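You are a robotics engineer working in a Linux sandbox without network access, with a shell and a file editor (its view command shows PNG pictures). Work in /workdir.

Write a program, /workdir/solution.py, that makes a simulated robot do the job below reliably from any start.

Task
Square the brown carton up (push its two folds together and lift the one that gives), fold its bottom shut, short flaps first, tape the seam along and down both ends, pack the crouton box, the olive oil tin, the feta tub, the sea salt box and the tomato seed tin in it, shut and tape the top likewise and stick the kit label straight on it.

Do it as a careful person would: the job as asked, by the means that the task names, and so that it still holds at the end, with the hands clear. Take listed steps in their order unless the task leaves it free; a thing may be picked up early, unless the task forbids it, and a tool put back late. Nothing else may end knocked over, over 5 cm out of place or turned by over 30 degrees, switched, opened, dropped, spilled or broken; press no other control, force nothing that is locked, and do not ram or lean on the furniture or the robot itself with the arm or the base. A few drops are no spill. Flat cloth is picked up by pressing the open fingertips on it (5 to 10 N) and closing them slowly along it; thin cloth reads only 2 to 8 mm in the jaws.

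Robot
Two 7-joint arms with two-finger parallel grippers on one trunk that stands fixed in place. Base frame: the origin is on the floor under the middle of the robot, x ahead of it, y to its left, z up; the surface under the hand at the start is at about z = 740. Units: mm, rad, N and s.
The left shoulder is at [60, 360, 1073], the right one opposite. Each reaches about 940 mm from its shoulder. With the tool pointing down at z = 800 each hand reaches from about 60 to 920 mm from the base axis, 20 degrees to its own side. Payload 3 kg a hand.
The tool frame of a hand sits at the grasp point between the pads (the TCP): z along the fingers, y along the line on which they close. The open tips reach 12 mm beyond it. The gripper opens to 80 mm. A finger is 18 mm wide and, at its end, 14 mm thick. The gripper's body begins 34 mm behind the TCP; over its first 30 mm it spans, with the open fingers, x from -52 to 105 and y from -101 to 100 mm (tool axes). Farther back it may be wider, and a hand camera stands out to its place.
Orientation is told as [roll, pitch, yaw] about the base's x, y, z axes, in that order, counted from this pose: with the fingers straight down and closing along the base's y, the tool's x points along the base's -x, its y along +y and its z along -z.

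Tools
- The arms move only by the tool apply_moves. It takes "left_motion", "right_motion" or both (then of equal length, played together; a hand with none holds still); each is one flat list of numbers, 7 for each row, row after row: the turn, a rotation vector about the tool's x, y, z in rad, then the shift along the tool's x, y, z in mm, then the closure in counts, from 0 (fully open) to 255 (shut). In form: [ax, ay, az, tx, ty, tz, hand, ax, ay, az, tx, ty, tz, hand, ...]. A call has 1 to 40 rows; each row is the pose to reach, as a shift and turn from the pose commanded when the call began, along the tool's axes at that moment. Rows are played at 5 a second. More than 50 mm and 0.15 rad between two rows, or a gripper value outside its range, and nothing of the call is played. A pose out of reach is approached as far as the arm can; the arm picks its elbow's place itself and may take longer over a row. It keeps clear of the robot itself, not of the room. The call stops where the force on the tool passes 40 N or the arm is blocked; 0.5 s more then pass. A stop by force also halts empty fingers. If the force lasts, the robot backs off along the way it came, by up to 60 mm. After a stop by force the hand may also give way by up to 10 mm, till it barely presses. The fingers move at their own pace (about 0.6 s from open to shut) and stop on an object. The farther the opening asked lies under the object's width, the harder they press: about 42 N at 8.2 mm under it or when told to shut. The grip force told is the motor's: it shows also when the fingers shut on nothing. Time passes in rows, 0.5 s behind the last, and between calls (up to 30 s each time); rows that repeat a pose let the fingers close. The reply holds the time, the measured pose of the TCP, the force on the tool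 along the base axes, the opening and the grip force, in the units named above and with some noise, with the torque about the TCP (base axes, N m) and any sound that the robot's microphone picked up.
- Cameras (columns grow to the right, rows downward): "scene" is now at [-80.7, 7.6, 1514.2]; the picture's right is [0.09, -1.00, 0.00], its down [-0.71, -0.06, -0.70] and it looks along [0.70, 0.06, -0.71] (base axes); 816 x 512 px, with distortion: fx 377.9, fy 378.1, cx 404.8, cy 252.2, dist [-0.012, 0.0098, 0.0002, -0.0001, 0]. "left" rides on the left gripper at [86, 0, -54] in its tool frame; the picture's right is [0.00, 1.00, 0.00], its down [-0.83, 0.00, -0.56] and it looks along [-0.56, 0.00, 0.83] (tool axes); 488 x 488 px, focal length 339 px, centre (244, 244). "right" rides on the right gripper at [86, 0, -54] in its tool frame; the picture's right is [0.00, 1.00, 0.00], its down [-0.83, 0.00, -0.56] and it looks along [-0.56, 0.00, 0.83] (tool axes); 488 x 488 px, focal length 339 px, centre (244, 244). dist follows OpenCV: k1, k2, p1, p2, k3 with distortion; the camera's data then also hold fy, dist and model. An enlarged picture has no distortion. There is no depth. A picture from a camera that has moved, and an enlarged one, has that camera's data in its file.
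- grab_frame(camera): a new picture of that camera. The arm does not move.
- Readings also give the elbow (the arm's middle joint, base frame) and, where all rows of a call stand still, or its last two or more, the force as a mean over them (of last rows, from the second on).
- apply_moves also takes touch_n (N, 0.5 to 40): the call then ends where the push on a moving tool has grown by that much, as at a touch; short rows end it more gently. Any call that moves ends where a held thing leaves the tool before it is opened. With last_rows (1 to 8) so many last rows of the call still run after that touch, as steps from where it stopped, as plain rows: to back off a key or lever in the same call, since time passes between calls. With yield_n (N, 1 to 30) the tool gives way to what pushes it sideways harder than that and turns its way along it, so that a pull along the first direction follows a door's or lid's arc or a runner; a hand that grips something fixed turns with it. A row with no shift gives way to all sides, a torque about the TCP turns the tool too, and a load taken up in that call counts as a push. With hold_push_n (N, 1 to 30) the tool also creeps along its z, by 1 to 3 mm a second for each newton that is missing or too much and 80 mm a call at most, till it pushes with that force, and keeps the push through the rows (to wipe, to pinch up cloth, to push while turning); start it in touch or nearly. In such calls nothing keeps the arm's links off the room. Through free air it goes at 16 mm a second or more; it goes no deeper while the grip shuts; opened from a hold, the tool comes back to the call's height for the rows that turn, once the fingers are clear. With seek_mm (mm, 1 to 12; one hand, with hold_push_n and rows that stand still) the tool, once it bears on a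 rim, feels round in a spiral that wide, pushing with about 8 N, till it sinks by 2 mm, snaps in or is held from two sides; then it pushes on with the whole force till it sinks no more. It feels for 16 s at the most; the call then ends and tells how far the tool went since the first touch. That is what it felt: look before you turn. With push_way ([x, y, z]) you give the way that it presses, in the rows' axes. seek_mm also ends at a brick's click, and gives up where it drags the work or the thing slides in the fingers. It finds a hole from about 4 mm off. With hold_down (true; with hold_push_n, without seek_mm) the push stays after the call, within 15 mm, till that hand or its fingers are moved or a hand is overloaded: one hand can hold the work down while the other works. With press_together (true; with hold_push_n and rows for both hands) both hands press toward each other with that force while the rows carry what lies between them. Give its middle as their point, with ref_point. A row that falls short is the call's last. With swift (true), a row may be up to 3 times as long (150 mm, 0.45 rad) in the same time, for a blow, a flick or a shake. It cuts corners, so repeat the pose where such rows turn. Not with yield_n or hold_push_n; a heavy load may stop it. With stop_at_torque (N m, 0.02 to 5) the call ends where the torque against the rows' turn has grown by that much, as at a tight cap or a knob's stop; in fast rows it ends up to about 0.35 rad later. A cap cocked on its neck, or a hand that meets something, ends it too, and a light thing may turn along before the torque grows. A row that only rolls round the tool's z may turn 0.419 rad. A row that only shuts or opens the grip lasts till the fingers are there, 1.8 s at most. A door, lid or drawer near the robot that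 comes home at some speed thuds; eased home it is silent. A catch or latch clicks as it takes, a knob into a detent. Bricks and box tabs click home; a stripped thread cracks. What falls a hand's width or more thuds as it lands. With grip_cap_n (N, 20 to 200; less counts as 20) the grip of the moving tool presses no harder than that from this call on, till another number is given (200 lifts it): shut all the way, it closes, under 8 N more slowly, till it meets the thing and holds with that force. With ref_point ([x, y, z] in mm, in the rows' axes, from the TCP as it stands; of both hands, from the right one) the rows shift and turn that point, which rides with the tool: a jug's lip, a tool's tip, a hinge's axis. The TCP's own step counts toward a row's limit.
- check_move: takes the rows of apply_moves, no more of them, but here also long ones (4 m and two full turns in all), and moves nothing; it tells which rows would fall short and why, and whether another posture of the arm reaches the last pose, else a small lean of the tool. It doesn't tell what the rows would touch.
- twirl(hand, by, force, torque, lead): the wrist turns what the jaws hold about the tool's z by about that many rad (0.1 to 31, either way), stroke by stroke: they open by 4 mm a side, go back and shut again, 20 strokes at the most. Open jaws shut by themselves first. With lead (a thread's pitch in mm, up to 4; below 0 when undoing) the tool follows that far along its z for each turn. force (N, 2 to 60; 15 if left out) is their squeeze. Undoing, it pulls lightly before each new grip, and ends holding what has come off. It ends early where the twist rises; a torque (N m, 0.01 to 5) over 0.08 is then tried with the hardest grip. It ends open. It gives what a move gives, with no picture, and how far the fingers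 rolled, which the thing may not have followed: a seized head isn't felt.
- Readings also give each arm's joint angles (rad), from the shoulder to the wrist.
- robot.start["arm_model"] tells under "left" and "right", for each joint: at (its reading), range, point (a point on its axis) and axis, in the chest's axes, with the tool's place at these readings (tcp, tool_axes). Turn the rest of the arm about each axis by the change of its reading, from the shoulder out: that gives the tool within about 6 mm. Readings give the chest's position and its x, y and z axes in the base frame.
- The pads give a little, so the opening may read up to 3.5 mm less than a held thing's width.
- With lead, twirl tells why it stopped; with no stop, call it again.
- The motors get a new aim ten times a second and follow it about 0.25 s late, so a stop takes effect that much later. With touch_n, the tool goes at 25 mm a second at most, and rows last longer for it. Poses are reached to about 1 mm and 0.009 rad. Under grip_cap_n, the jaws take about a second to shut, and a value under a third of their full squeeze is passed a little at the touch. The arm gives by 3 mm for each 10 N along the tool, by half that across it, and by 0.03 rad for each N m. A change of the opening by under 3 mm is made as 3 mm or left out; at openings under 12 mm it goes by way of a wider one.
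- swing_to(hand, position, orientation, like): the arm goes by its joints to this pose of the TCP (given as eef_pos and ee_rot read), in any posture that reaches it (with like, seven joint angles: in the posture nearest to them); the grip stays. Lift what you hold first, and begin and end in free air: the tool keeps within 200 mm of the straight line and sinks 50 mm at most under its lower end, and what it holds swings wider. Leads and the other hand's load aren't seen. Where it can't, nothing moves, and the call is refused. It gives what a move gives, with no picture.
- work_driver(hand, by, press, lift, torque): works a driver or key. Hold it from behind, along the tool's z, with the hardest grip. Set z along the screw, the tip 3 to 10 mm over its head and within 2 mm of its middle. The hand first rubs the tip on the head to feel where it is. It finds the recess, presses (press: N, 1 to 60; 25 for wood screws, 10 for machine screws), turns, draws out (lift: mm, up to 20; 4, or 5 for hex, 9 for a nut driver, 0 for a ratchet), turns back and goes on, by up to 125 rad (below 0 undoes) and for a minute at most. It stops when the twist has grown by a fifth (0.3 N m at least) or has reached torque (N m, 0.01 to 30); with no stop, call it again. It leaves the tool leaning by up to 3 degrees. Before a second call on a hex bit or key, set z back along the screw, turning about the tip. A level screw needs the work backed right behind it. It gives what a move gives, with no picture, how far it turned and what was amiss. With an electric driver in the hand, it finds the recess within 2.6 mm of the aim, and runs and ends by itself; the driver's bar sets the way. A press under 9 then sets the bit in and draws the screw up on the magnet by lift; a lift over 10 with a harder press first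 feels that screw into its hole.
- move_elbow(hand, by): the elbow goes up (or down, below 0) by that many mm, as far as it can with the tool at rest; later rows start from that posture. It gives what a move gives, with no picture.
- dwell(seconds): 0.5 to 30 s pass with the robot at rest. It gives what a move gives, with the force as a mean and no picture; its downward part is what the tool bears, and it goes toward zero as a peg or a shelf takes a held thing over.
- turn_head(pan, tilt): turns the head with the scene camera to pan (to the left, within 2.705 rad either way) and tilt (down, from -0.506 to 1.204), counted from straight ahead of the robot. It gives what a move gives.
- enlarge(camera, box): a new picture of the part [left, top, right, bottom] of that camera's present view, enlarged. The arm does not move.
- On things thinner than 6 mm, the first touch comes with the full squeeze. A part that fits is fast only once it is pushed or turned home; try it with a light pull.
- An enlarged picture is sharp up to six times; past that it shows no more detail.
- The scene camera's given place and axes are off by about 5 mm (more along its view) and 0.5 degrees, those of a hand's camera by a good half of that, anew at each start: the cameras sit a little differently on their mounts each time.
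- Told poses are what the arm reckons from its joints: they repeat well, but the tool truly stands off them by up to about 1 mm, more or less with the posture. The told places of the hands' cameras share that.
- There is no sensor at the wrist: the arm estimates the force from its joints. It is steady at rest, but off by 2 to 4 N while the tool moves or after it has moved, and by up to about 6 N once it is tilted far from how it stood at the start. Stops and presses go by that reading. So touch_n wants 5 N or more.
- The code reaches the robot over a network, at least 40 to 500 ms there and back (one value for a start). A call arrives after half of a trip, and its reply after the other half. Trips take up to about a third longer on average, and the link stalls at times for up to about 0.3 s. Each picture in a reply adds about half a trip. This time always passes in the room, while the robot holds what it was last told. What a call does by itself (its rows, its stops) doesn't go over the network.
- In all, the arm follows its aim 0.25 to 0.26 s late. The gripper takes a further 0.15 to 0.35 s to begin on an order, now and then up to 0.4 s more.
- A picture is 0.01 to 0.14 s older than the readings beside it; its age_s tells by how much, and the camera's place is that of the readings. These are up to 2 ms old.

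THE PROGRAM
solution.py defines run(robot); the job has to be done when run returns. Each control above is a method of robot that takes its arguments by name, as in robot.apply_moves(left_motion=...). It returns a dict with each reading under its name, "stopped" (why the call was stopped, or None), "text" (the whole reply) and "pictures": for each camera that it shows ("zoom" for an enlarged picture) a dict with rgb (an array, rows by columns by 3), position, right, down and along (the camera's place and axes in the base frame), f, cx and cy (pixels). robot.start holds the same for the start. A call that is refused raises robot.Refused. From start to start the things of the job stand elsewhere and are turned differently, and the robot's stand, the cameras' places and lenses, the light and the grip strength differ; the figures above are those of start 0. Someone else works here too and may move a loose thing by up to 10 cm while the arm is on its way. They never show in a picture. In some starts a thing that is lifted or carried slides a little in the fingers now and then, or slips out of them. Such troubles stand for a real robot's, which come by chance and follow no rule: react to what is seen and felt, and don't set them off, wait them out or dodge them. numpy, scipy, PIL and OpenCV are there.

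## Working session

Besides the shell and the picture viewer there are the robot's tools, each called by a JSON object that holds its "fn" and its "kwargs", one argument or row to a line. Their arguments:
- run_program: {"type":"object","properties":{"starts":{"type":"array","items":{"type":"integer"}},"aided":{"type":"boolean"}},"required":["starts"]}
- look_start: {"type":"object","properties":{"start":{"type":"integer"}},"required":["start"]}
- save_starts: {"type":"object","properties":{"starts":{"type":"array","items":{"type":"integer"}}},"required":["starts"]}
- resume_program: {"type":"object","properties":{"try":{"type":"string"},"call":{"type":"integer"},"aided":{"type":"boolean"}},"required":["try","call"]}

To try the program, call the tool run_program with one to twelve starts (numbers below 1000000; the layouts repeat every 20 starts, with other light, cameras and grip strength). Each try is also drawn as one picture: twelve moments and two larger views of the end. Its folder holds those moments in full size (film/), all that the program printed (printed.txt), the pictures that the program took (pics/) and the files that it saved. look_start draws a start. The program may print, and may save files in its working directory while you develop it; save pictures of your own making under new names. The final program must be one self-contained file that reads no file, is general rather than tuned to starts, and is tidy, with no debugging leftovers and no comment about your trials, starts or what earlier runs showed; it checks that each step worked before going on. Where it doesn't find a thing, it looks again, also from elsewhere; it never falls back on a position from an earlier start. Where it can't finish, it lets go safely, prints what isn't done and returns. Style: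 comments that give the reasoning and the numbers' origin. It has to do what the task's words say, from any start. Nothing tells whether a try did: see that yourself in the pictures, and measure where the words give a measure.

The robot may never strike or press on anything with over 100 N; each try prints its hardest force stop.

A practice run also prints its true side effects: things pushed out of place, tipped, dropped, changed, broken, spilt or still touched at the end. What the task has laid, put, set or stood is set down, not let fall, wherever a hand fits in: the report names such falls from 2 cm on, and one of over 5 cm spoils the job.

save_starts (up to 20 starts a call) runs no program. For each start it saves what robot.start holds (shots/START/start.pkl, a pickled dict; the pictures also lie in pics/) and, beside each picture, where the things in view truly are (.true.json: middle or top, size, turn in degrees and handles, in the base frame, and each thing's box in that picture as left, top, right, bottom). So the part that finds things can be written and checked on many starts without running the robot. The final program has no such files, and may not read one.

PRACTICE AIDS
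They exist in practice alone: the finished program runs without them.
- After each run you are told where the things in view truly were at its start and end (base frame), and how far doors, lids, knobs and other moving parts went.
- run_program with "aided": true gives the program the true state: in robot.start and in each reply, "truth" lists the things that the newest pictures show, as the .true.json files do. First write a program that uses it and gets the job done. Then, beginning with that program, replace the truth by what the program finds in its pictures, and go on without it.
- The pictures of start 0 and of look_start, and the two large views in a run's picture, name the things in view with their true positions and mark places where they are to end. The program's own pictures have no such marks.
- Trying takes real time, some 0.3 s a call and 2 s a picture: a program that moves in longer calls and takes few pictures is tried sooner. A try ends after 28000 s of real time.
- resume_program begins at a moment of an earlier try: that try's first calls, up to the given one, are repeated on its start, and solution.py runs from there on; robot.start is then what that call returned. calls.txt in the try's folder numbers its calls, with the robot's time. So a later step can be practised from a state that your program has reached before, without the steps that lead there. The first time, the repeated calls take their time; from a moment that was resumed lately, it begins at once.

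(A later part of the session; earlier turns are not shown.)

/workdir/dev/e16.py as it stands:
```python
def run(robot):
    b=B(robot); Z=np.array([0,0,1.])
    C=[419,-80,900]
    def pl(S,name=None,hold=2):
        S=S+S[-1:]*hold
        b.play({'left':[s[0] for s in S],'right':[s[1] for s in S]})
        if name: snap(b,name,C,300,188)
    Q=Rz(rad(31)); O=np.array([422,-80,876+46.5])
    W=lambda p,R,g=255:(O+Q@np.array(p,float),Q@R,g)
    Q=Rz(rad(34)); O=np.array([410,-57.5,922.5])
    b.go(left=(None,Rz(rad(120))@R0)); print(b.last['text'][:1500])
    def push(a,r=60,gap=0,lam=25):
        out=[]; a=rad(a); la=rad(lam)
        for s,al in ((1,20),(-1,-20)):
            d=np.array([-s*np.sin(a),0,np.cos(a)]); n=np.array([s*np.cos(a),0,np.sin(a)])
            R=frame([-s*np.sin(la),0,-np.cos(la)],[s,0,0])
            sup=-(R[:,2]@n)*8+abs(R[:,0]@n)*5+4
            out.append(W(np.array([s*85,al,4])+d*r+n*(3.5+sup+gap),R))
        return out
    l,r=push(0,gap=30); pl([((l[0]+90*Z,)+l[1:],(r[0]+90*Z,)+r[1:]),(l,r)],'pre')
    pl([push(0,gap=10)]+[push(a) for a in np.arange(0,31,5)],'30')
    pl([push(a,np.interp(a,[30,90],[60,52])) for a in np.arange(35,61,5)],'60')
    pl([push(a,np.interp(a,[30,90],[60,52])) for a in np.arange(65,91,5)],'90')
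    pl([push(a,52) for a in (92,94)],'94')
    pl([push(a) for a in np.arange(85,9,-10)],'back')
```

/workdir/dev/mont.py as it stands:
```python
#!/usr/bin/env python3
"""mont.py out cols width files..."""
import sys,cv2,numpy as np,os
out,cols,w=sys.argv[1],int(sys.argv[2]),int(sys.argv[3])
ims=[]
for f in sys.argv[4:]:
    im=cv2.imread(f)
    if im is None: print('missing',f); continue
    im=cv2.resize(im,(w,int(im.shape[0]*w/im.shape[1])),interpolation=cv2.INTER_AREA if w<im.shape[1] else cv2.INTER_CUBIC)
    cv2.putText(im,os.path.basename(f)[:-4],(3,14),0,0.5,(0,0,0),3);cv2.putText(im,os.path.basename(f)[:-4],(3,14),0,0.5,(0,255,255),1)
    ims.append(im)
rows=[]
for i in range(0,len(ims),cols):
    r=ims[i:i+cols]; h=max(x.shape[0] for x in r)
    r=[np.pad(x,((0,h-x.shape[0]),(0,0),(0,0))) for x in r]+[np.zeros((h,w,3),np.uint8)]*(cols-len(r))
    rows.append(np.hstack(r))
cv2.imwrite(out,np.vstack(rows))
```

{"fn": "resume_program", "kwargs": {
  "try": "runs/018_start4",
  "call": 68,
  "aided": true
}}

```text
start 4: the program ran to its end; ended at 102 s after 2 calls; force stops 0; side effects: none; picture: runs/019_start4/film.png
truly, at the start (base frame, mm): crouton box middle [308.0, 208.0, 760.0], turned 171.0 degrees; brown carton inside top [374.0, 5.0, 828.0], turned -90.0 degrees; olive oil tin middle [323.0, 390.0, 756.0], turned 52.0 degrees; feta tub middle [449.0, 220.0, 758.0], turned -157.0 degrees; sea salt box middle [461.0, 337.0, 756.0], turned -136.0 degrees; tomato seed tin middle [303.0, -574.0, 751.0], turned -4.0 degrees; kit label middle [554.0, 250.0, 815.0], turned -90.0 degrees; leaflet middle [793.0, -110.0, 873.0], turned -90.0 degrees; brown carton back top flap middle [513.0, -165.0, 752.0], turned to 0.0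 degrees (shut 90.0, open 0.0); label feeder middle [580.0, 250.0, 777.0], turned -90.0 degrees; brown carton back wall middle [419.0, -165.0, 752.0], turned to 178.0 degrees (shut 90.0, open 0.0); brown carton front top flap middle [513.0, 5.0, 742.0], turned to 0.0 degrees (shut 90.0, open 0.0); brown carton left top flap middle [509.0, 40.0, 749.0], turned to 0.0 degrees (shut 90.0, open 0.0); brown carton left wall middle [419.0, 40.0, 749.0], turned to 2.0 degrees (shut 90.0, open 0.0); green tape gun middle [448.0, -406.0, 769.0], turned 2.0 degrees; brown carton back bottom flap middle [325.0, -165.0, 752.0], turned to 0.0 degrees (shut 90.0, open 0.0)
truly, at the end (base frame, mm): brown carton middle [337.0, -104.0, 876.0], turned -56.0 degrees; crouton box middle [307.0, 209.0, 760.0], turned 171.0 degrees; olive oil tin middle [323.0, 390.0, 756.0], turned 52.0 degrees; feta tub middle [449.0, 220.0, 758.0], turned -157.0 degrees; sea salt box middle [461.0, 337.0, 756.0], turned -136.0 degrees; tomato seed tin middle [303.0, -574.0, 751.0], turned -4.0 degrees; kit label middle [554.0, 250.0, 815.0], turned -90.0 degrees; brown carton left bottom flap middle [364.0, 10.0, 939.0], turned to 68.6 degrees (shut 90.0, open 0.0); brown carton right bottom flap middle [456.0, -124.0, 937.0], turned to 71.8 degrees (shut 90.0, open 0.0); brown carton left wall middle [343.0, 44.0, 876.0], turned to 88.4 degrees (shut 90.0, open 0.0); brown carton right wall middle [478.0, -159.0, 876.0], turned to 88.4 degrees (shut 90.0, open 0.0); brown carton back bottom flap middle [484.0, -11.0, 970.0], turned to 0.0 degrees (shut 90.0, open 0.0); brown carton front bottom flap middle [336.0, -105.0, 970.0], turned to -1.1 degrees (shut 90.0, open 0.0); brown carton back wall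 middle [484.0, -11.0, 876.0], turned to 91.6 degrees (shut 90.0, open 0.0); brown carton left top flap middle [343.0, 44.0, 787.0], turned to -0.1 degrees (shut 90.0, open 0.0); brown carton right top flap middle [478.0, -159.0, 787.0], turned to 0.1 degrees (shut 90.0, open 0.0)
truly, parts that move: brown carton back top flap turns from 90 (shut) to 0 (open) degrees: 0 at the start, 0 to 0.8 on the way, 0.8 at the end; brown carton back wall turns from 90 (shut) to 0 (open) degrees: 178 at the start, 90.7 to 178 on the way, 91.6 at the end; brown carton front top flap turns from 90 (shut) to 0 (open) degrees: 0 at the start, 0 to 0 on the way, 0 at the end; brown carton left top flap turns from 90 (shut) to 0 (open) degrees: 0 at the start, -0.1 to 0 on the way, -0.1 at the end; brown carton left wall turns from 90 (shut) to 0 (open) degrees: 2 at the start, 2 to 89.3 on the way, 88.4 at the end; brown carton back bottom flap turns from 90 (shut) to 0 (open) degrees: 0 at the start, 0 to 0 on the way, 0 at the end; brown carton right bottom flap turns from 90 (shut) to 0 (open) degrees: 45.1 at the start, 45.1 to 131.5 on the way, 71.8 at the end; brown carton left bottom flap turns from 90 (shut) to 0 (open) degrees: 45.6 at the start, 45.5 to 124.7 on the way, 68.6 at the end
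time: 100.4
left_eef_pos: [251.6, 202.6, 1102.5]
left_ee_rot: [-0.003, 0.002, 2.098]
left_ft_force: [0.1, -0.8, 0.3]
left_torque: [0.32, 0.04, 0.09]
left_opening: 0.0
left_finger_force: 32.2
left_joint angles: [-0.337, -1.419, 0.67, 2.747, 0.672, 1.726, 2.005]
left_elbow: [-208.8, 212.0, 1185.1]
right_eef_pos: [576.6, -336.5, 1122.0]
right_ee_rot: [0.0, 0.002, 0.539]
right_ft_force: [1.3, 0.2, -0.5]
right_torque: [-0.06, 0.12, 0.07]
right_opening: 0.0
right_finger_force: 31.5
right_joint angles: [0.099, -0.124, -0.051, 2.079, -0.007, 1.189, -0.489]
right_elbow: [103.2, -360.0, 1396.8]
left joints allow a turn about the tool's z of: [6.283, -0.349]
chest position: [-0.1, -0.2, 1073.0]
chest axes: [[1.0, 0.0, -0.0001], [0.0, 1.0, 0.0001], [0.0001, -0.0001, 1.0]]
head pan, tilt: [-0.169, 1.03]
SHORT ['left', 'right'] [[-1.1, -1.72, 0.88, 2.41, 1.04, 2.26, 2.07], [0.21, -0.44, -0.02, 2.46, 0.05, 0.98, -0.4]] ['left hand out of reach, approached as far as the arm can: row 4 (row 4: joint 2, 7 at its end (1 is at the shoulder); short by 12.0 mm and 0.07 rad)']
```

```bash
cd /workdir
sed -i "s/    b.go(left=(None,Rz(rad(120))@R0)); print(b.last\['text'\]\[:1500\])/    b.go(left=([480,150,1120],Rz(rad(-60))@R0))/" dev/e16.py; cat dev/lib0.py dev/e16.py > solution.py
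```

```text
(no output)
```

{"fn": "resume_program", "kwargs": {
  "try": "runs/018_start4",
  "call": 68,
  "aided": true
}}

```text
start 4: the program ran to its end; ended at 112 s after 14 calls; force stops 5, the hardest at 64 N; side effects: kit carton back bottom is still touched; kit carton front bottom is still touched; picture: runs/020_start4/film.png
truly, at the start (base frame, mm): crouton box middle [308.0, 208.0, 760.0], turned 171.0 degrees; brown carton inside top [374.0, 5.0, 828.0], turned -90.0 degrees; olive oil tin middle [323.0, 390.0, 756.0], turned 52.0 degrees; feta tub middle [449.0, 220.0, 758.0], turned -157.0 degrees; sea salt box middle [461.0, 337.0, 756.0], turned -136.0 degrees; tomato seed tin middle [303.0, -574.0, 751.0], turned -4.0 degrees; kit label middle [554.0, 250.0, 815.0], turned -90.0 degrees; leaflet middle [793.0, -110.0, 873.0], turned -90.0 degrees; brown carton back top flap middle [513.0, -165.0, 752.0], turned to 0.0 degrees (shut 90.0, open 0.0); label feeder middle [580.0, 250.0, 777.0], turned -90.0 degrees; brown carton back wall middle [419.0, -165.0, 752.0], turned to 178.0 degrees (shut 90.0, open 0.0); brown carton front top flap middle [513.0, 5.0, 742.0], turned to 0.0 degrees (shut 90.0, open 0.0); brown carton left top flap middle [509.0, 40.0, 749.0], turned to 0.0 degrees (shut 90.0, open 0.0); brown carton left wall middle [419.0, 40.0, 749.0], turned to 2.0 degrees (shut 90.0, open 0.0); green tape gun middle [448.0, -406.0, 769.0], turned 2.0 degrees; brown carton back bottom flap middle [325.0, -165.0, 752.0], turned to 0.0 degrees (shut 90.0, open 0.0)
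truly, at the end (base frame, mm): brown carton middle [352.0, -113.0, 876.0], turned -43.0 degrees; crouton box middle [307.0, 209.0, 760.0], turned 171.0 degrees; brown carton inside top [411.0, -49.0, 921.0], turned -43.0 degrees; olive oil tin middle [323.0, 390.0, 756.0], turned 52.0 degrees; feta tub middle [449.0, 220.0, 758.0], turned -157.0 degrees; sea salt box middle [461.0, 337.0, 756.0], turned -136.0 degrees; tomato seed tin middle [303.0, -574.0, 751.0], turned -4.0 degrees; kit label middle [554.0, 250.0, 815.0], turned -90.0 degrees; brown carton back bottom flap middle [467.0, 11.0, 970.0], turned to 6.6 degrees (shut 90.0, open 0.0); brown carton front bottom flap middle [355.0, -109.0, 970.0], turned to 6.2 degrees (shut 90.0, open 0.0); brown carton back wall middle [470.0, 14.0, 876.0], turned to 90.2 degrees (shut 90.0, open 0.0); brown carton right bottom flap middle [470.0, -104.0, 937.0], turned to 71.6 degrees (shut 90.0, open 0.0); brown carton left bottom flap middle [351.0, 7.0, 939.0], turned to 68.7 degrees (shut 90.0, open 0.0); brown carton left wall middle [322.0, 34.0, 876.0], turned to 89.8 degrees (shut 90.0, open 0.0); brown carton front top flap middle [352.0, -112.0, 783.0], turned to 0.4 degrees (shut 90.0, open 0.0); brown carton back top flap middle [471.0, 15.0, 783.0], turned to -0.6 degrees (shut 90.0, open 0.0)
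truly, parts that move: brown carton back top flap turns from 90 (shut) to 0 (open) degrees: 0 at the start, -0.6 to 0 on the way, -0.6 at the end; brown carton back wall turns from 90 (shut) to 0 (open) degrees: 178 at the start, 90 to 178 on the way, 90.2 at the end; brown carton front top flap turns from 90 (shut) to 0 (open) degrees: 0 at the start, -0.6 to 1.1 on the way, 0.4 at the end; brown carton left top flap turns from 90 (shut) to 0 (open) degrees: 0 at the start, -0.1 to 0 on the way, -0.1 at the end; brown carton left wall turns from 90 (shut) to 0 (open) degrees: 2 at the start, 2 to 90 on the way, 89.8 at the end; brown carton back bottom flap turns from 90 (shut) to 0 (open) degrees: 0 at the start, 0 to 6.9 on the way, 6.6 at the end; brown carton left bottom flap turns from 90 (shut) to 0 (open) degrees: 68.6 at the start, 68.6 to 68.7 on the way, 68.7 at the end; brown carton right bottom flap turns from 90 (shut) to 0 (open) degrees: 71.8 at the start, 71.6 to 71.8 on the way, 71.6 at the end
pre t 105.0 l:508 32 986 F -0 1 1 o0 r:312 -148 986 F 2 1 0 o0
     C 337 -104 876 y-56 t90; bw=92; fbf=-1; ftf=1; lbf=69; lw=88; rbf=72; rw=88
STOP stopped in row 8 (right hand): the force on the tool passed its limit at 53 N (the reading
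30 t 107.4 l:480 17 994 F 4 4 -0 o0 r:351 -126 989 F -4 -3 1 o0
     C 349 -110 876 y-48 t90; bbf=7; bw=90; fbf=6; lbf=69; lw=90; rbf=72; rw=90
STOP stopped in row 2 (right hand): the force on the tool passed its limit at 50 N (the reading
60 t 108.5 l:482 18 996 F 3 2 2 o0 r:354 -127 987 F -4 -1 3 o0
     C 352 -110 876 y-46 t90; bbf=6; bw=90; fbf=6; lbf=69; lw=90; rbf=72; rw=90
STOP stopped in row 2 (right hand): the force on the tool passed its limit at 64 N (the reading
90 t 109.5 l:480 20 990 F 6 5 -0 o0 r:356 -130 980 F -6 -6 0 o0
     C 353 -111 876 y-43 t90; bbf=7; bw=90; fbf=6; ftf=1; lbf=69; lw=90; rbf=72; rw=90
STOP stopped in row 2 (right hand): the force on the tool passed its limit at 58 N (the reading
94 t 110.5 l:480 20 984 F 4 4 1 o0 r:356 -131 977 F -3 -5 1 o0
     C 352 -111 876 y-43 t90; bbf=6; bw=90; fbf=6; ftf=1; lbf=69; lw=90; rbf=72; rw=90
STOP stopped in row 2 (right hand): the force on the tool passed its limit at 51 N (the reading
back t 111.6 l:478 21 979 F 4 5 4 o0 r:357 -133 976 F -3 -2 2 o0
     C 352 -112 876 y-43 t90; bbf=7; bw=90; fbf=6; lbf=69; lw=90; rbf=72; rw=90
```

```bash
cd /workdir
python3 dev/mont.py /tmp/m.png 4 400 runs/003_start4/tip_x.png runs/003_start4/tip_y.png runs/003_start4/hand_x1.png runs/003_start4/hand_y.png
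```

```text
(no output)
```

View /tmp/m.png

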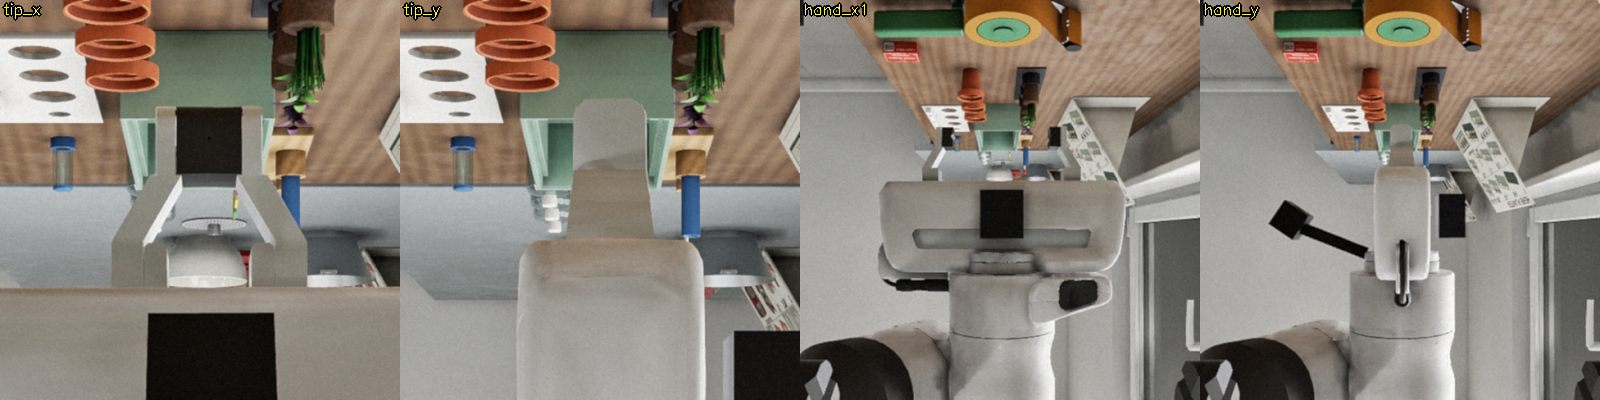

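```bash
cd /workdir; ls dev runs
```

```text
dev:
aik.py
e1.py
e10.py
e11.py
e12.py
e13.py
e14.py
e15.py
e16.py
e2.py
e3.py
e4.py
e5.py
e6.py
e7.py
e8.py
e9.py
kin.py
lib0.py
mont.py
vt.py

runs:
002_start4
003_start4
004_start4
005_start4
006_start4
007_start4
008_start4
009_start4
010_start4
011_start4
012_start4
013_start4
014_start4
015_start4
016_start4
017_start4
018_start4
019_start4
020_start4
```

```bash
cd /workdir; cat dev/lib0.py; cat dev/e13.py; cat dev/e14.py; cat runs/017_start4/calls.txt | cut -c1-150
```

```text
import numpy as np, cv2, json, pickle
from scipy.spatial.transform import Rotation as Rot, Slerp
R0=np.diag([-1.,1,-1])
def rpy2R(r): return Rot.from_euler('xyz',r).as_matrix()@R0
def R2rpy(R): return Rot.from_matrix(R@R0).as_euler('xyz')
def Rz(a): return Rot.from_rotvec([0,0,a]).as_matrix()
def Rx(a): return Rot.from_rotvec([a,0,0]).as_matrix()
def Ry(a): return Rot.from_rotvec([0,a,0]).as_matrix()
def unit(v): v=np.asarray(v,float); return v/np.linalg.norm(v)
def frame(z,x):
    z=unit(z); x=np.asarray(x,float); x=unit(x-z*(x@z)); return np.c_[x,np.cross(z,x),z]
rad=np.radians
class B:
    def __init__(s,robot):
        s.r=robot; s.last=robot.start; s.cmd={}; s.g={}
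        for h in ('left','right'):
            s.cmd[h]=s.pose(h); s.g[h]=0 if s.last[h+'_opening']>78 else 255
        s.n=0
    def pose(s,h): return np.array(s.last[h+'_eef_pos'],float), rpy2R(s.last[h+'_ee_rot'])
    def F(s,h): return np.array(s.last[h+'_ft_force'])
    def rows(s,h,poses):
        p0,Rc=s.cmd[h]; out=[]
        for p,R,g in poses:
            out+=list(Rot.from_matrix(Rc.T@R).as_rotvec())+list(Rc.T@(p-p0))+[g]
        return [float(v) for v in out]
    def dense(s,paths,step=48,astep=0.145):
        out={h:[] for h in paths}; prev={h:s.cmd[h] for h in paths}
        for i in range(len(next(iter(paths.values())))):
            n=1; rv={}
            for h,P in paths.items():
                rv[h]=Rot.from_matrix(prev[h][1].T@P[i][1]).as_rotvec()
                n=max(n,int(np.ceil(np.linalg.norm(P[i][0]-prev[h][0])/step)),int(np.ceil(np.linalg.norm(rv[h])/astep)))
            for h,P in paths.items():
                p0,Rc=prev[h]; p,R,g=P[i]
                out[h]+=[(p0+(p-p0)*k/n,Rc@Rot.from_rotvec(rv[h]*k/n).as_matrix(),g) for k in range(1,n+1)]; prev[h]=(p,R)
        return out
    def play(s,paths,**kw):
        paths=s.dense(paths,50,0.15)
        n=len(next(iter(paths.values())))
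        for i in range(0,n,40):
            a={h+'_motion':s.rows(h,P[i:i+40]) for h,P in paths.items()}
            s.last=s.r.apply_moves(**a,**kw)
            for h,P in paths.items():
                p,R,g=P[i:i+40][-1]; s.cmd[h]=(p,R); s.g[h]=g
            if s.last['stopped']:
                print('STOP',s.last['stopped'][:90])
                for h in paths: s.cmd[h]=s.pose(h)
                break
            bad=[h for h in paths if np.linalg.norm(s.pose(h)[0]-s.cmd[h][0])>15 or Rot.from_matrix(s.pose(h)[1].T@s.cmd[h][1]).magnitude()>0.1]
            if bad:
                print('SHORT',bad,[np.round(s.last[h+'_joint angles'],2).tolist() for h in bad],[l for l in s.last['text'].split('\n') if not l.startswith(('left_','right_','chest','head','time','truth','left j','right j'))][:4])
                raise SystemExit
        return s.last
    def go(s,step=45,astep=0.14,hold=0,left=None,right=None,**kw):
        T={h:t for h,t in (('left',left),('right',right)) if t is not None}
        n=1; TT={}
        for h,t in T.items():
            p=np.array(t[0],float) if t[0] is not None else s.cmd[h][0]
            R=t[1] if len(t)>1 and t[1] is not None else s.cmd[h][1]
            g=t[2] if len(t)>2 else s.g[h]
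            TT[h]=(p,R,g)
            rv=Rot.from_matrix(s.cmd[h][1].T@R).as_rotvec()
            n=max(n,int(np.ceil(np.linalg.norm(p-s.cmd[h][0])/step)),int(np.ceil(np.linalg.norm(rv)/astep)))
        paths={}
        for h,(p,R,g) in TT.items():
            p0,Rc=s.cmd[h]; rv=Rot.from_matrix(Rc.T@R).as_rotvec()
            paths[h]=[(p0+(p-p0)*k/n,Rc@Rot.from_rotvec(rv*k/n).as_matrix(),g) for k in range(1,n+1)]+[(p,R,g)]*hold
        return s.play(paths,**kw)
    def swing(s,h,p,R,like=None):
        kw={} if like is None else dict(like=[float(v) for v in like])
        s.last=s.r.swing_to(hand=h,position=[float(v) for v in p],orientation=[float(v) for v in R2rpy(R)],**kw)
        s.cmd[h]=s.pose(h)
    def show(s,tag=''):
        L=s.last
        print(tag,'t',L['time'],*[f"{h[0]}:{' '.join('%.0f'%v for v in L[h+'_eef_pos'])} F {' '.join('%.0f'%v for v in L[h+'_ft_force'])} o{L[h+'_opening']:.0f}" for h in ('left','right')])
    def pic(s,cam,name=None):
        r=s.r.grab_frame(camera=cam); p=r['pictures'][cam]
        if name: s.save(p,name)
        return p
    def zoom(s,cam,box,name=None):
        r=s.r.enlarge(camera=cam,box=[int(v) for v in box]); p=r['pictures']['zoom']
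        if name: s.save(p,name)
        return p
    def save(s,p,name):
        cv2.imwrite(name+'.png',p['rgb'][...,::-1]); pickle.dump(p,open(name+'.pkl','wb'))
def proj(c,P):
    d=np.asarray(P,float)-np.array(c['position'])
    z=d@np.array(c['along'])
    return np.stack([c['cx']+c['f']*(d@np.array(c['right']))/z,c['cy']+c['f']*(d@np.array(c['down']))/z],-1)
def boxat(c,P,w,h=None):
    u=proj(c,P); h=h or w; H,W=c['rgb'].shape[:2]
    x=np.clip(u[0]-w/2,0,W-w); y=np.clip(u[1]-h/2,0,H-h)
    return [x,y,x+w,y+h]
CAMP=np.array([86,0,-54.]); CAMZ=unit([-0.562,0,0.827])
def campose(eye,target,downhint):
    """tool pose with camera at eye looking at target"""
    z=unit(np.array(target,float)-eye); d=np.array(downhint,float); d=unit(d-z*(d@z)); r=np.cross(d,z)
    Ct=np.c_[[0,1,0],unit([-0.827,0,-0.562]),CAMZ]
    R=np.c_[r,d,z]@Ct.T
    return np.array(eye,float)-R@CAMP,R
def truth(r,name):
    T=r['truth']
    if isinstance(T,dict): T=T.get('things',T)
    for t in T:
        if t['name']==name: return t
def angles(b,tag=''):
    T=b.get('truth') or []
    if isinstance(T,dict): T=T.get('things',T)
    out=[]
    for t in T:
        if 'now' in t:
            if abs(t['now'])>0.5: out.append(''.join(w[0] for w in t['name'].split()[2:])+f"={t['now']:.0f}")
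        elif t['name']=='brown carton': out.append(f"C {' '.join('%.0f'%v for v in t['centre'])} y{t['yaw']:.0f} t{t['tilt']}")
    print('   ',tag,'; '.join(sorted(out)))
def snap(b,name,P,w=300,h=188,cam='scene'):
    if not hasattr(b,'sc'): b.sc=b.pic('scene')
    b.last_saved=b.last
    r=b.r.enlarge(camera='scene',box=[int(v) for v in boxat(b.sc,P,w,h)])
    b.n+=1; cv2.imwrite(f's{b.n:02d}_{name}.png',r['pictures']['zoom']['rgb'][...,::-1])
    b.show(name); angles(r)
def tip(c,R,r=4):
    "TCP that puts the centre of the inner tip corner at c"
    return np.array(c,float)-R@np.array([-(9-r),0,12-r])
def run(robot):
    b=B(robot)
    X=419
    C=[X,-80,850]
    def hand(side,phi,y,z,up):
        zz=np.array([0,-side*np.sin(phi),-np.cos(phi)])
        R=frame(zz,[0,side,0])
        inw=np.array([0,-side*np.cos(phi),np.sin(phi)])
        return np.array([X,y,z])-zz*(12-up)-inw*9,R,255
    L=lambda y,z,phi=10:hand(1,rad(phi),y,z,2); Rt=lambda y,z,phi=-12:hand(-1,rad(phi),y,z,9)
    yl,yr=125,-285
    b.go(left=L(yl+12,850),right=Rt(yr-12,850))
    b.go(left=L(yl+8,756),right=Rt(yr-8,761))
    b.go(left=L(yl+8,746),right=Rt(yr-8,751),step=3,hold=1)
    b.go(left=L(yl-2,746),right=Rt(yr+2,751),step=3,hold=1)
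    def state(th,tau=None,By=-115):
        tau=max(0,min(th-55,np.interp(th,[55,90,120,135],[16,35,45,45]))) if tau is None else tau
        t,u=rad(th),rad(tau); Bz=745
        sq=np.interp(th,[2,8,14,25,60,90],[2,4,3,0,-2,-3])
        A=np.array([By+240*np.cos(u),Bz+1+240*np.sin(u)]); Cc=np.array([By-170*np.cos(t-u),Bz+170*np.sin(t-u)])
        d=unit(A-Cc); A=A-d*sq; Cc=Cc+d*sq
        lp=np.interp(th-tau,[55,80,90],[10,35,55]); rp=np.interp(th,[0,50,90,135],[-12,-20,0,50])
        return L(A[0],A[1],lp),Rt(Cc[0],Cc[1],rp)
    def pl(S,name=None):
        S+=S[-1:]*2
        b.play({'left':[s[0] for s in S],'right':[s[1] for s in S]})
        if name: snap(b,name,C,360,226)
    pl([state(t) for t in np.r_[np.linspace(2,30,12),np.linspace(34,126,24)]],'126')
    def grip(c,Rb,gap,lean=(55,50)):
        out=[]
        for side,ph in zip((1,-1),lean):
            ph=rad(ph); R=frame([0,-side*np.sin(ph),-np.cos(ph)],[0,side*np.cos(ph),-np.sin(ph)])
            p=tip([0,side*(88.5+4+gap),side*8],R)
            out.append((np.array(c)+Rb@p,Rb@R,255))
        return out
    c=np.array([X,-30,915.]); I=np.eye(3)
    print(b.cmd['left'][0],b.cmd['right'][0],[g[0] for g in grip(c,I,8)])
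    pl([grip(c,I,8)]); b.show()
    for gap in (2,0,-2,-4): pl([grip(c,I,gap)]); b.show(f'gap{gap}')
    G=-4
    pl([grip(c+[0,-50*k,90*k],I,G,(55+15*k,50+30*k)) for k in np.linspace(0,1,8)],'lift')
    c2=c+[0,-50,90]; ln=(70,80)
    pl([grip(c2,Ry(rad(a)),G,ln) for a in np.linspace(0,90,16)],'turned')
    Rb=Rz(rad(20))@Ry(rad(90))
    pl([grip(c2+[0,0,-100*k],Rz(rad(20*k))@Ry(rad(90)),G,ln) for k in np.linspace(0,1,6)]+[grip([X,-80,z],Rb,G,ln) for z in (892,885,882,880,878,877)],'down')
    pl([grip([X,-80,877],Rb,g,ln) for g in np.linspace(0,85,15)],'rel')
    pl([grip([X,-80,1100],Rb,160,ln)],'up')
def run(robot):
    b=B(robot); Z=np.array([0,0,1.])
    C=[419,-80,900]
    def pl(S,name=None,hold=2):
        S=S+S[-1:]*hold
        b.play({'left':[s[0] for s in S],'right':[s[1] for s in S]})
        if name: snap(b,name,C,360,226)
    pL=np.array([466,34,991.]); pR=np.array([372,-191,991.]); R=Rz(rad(-10))@R0
    b.go(left=(pL+[0,60,90],R,0),right=(pR+[0,-60,90],R,0))
    b.go(left=(pL+[0,0,50],R,100),right=(pR+[0,0,50],R,100))
    b.go(left=(pL,),right=(pR,),step=20,hold=1)
    b.go(left=(None,None,255),right=(None,None,255),hold=3); snap(b,'grip',C,360,226)
    def two(psi,z,g,sk=0):
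        Q=Rz(rad(psi)); u=Rz(rad(psi+sk))@[0,121.75,0]; c=np.array([419,-80,z])
        return (c+u,Q@R0,g),(c-u,Q@R0,g)
    pl([two(-10,1000,255,-13)]+[two(-10+40*k,1000,255,-13*(1-k)) for k in np.linspace(0,1,10)]+[two(30,995,255),two(30,991,255)],'sq')
    pl([two(30,991,120)]*3+[two(30,1045,120)],'open')
    Q=Rz(rad(30)); O=np.array([419,-80,876+46.5])
    def push(a,r=60,gap=0,lam=45):
        out=[]; a=rad(a); la=rad(lam)
        for s in (1,-1):
            d=np.array([0,-s*np.sin(a),np.cos(a)]); n=np.array([0,s*np.cos(a),np.sin(a)])
            z=np.array([0,-s*np.sin(la),-np.cos(la)]); R=frame(z,[-1,0,0])
            sup=-(z@n)*12+abs(R[:,1]@n)*12
            p=np.array([26,s*120,0])+d*r+n*(3.5+sup+gap)
            out.append((O+Q@p,Q@R,255))
        return out
    l,r=push(0,gap=30); pl([((l[0]+70*Z,)+l[1:],(r[0]+70*Z,)+r[1:]),(l,r)],'pre')
    pl([push(0,gap=10)]+[push(a) for a in np.arange(0,31,5)],'30')
    pl([push(a) for a in np.arange(35,61,5)],'60')
    pl([push(a) for a in np.arange(65,91,5)],'90')
    pl([push(a) for a in np.arange(85,9,-5)],'back')
    b.last=robot.dwell(seconds=10); snap(b,'wait',C,360,226)
1 3.0 s apply_moves
2 4.2 s apply_moves
3 5.8 s apply_moves
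4 7.3 s apply_moves
5 15.5 s apply_moves
6 15.6 s grab_frame
7 15.7 s enlarge
8 17.4 s apply_moves
9 18.6 s apply_moves
10 19.7 s apply_moves
11 20.9 s apply_moves
12 22.1 s apply_moves
13 24.7 s apply_moves
14 24.8 s enlarge
15 29.0 s apply_moves
16 29.1 s enlarge
17 32.5 s apply_moves
18 32.6 s enlarge
19 36.6 s apply_moves
20 36.7 s enlarge
21 38.7 s apply_moves
22 38.8 s enlarge
23 42.4 s apply_moves
24 43.5 s apply_moves
25 44.9 s apply_moves
26 46.9 s apply_moves
27 47.0 s grab_frame
28 47.1 s enlarge
29 50.7 s apply_moves
30 50.8 s enlarge
31 53.4 s apply_moves
32 53.5 s enlarge
33 56.1 s apply_moves
34 56.2 s enlarge
35 58.8 s apply_moves
36 58.9 s enlarge
37 61.1 s apply_moves
38 61.2 s enlarge
39 63.4 s apply_moves
40 63.5 s enlarge
41 67.7 s apply_moves
42 67.8 s enlarge
43 78.4 s dwell
44 78.5 s enlarge
```

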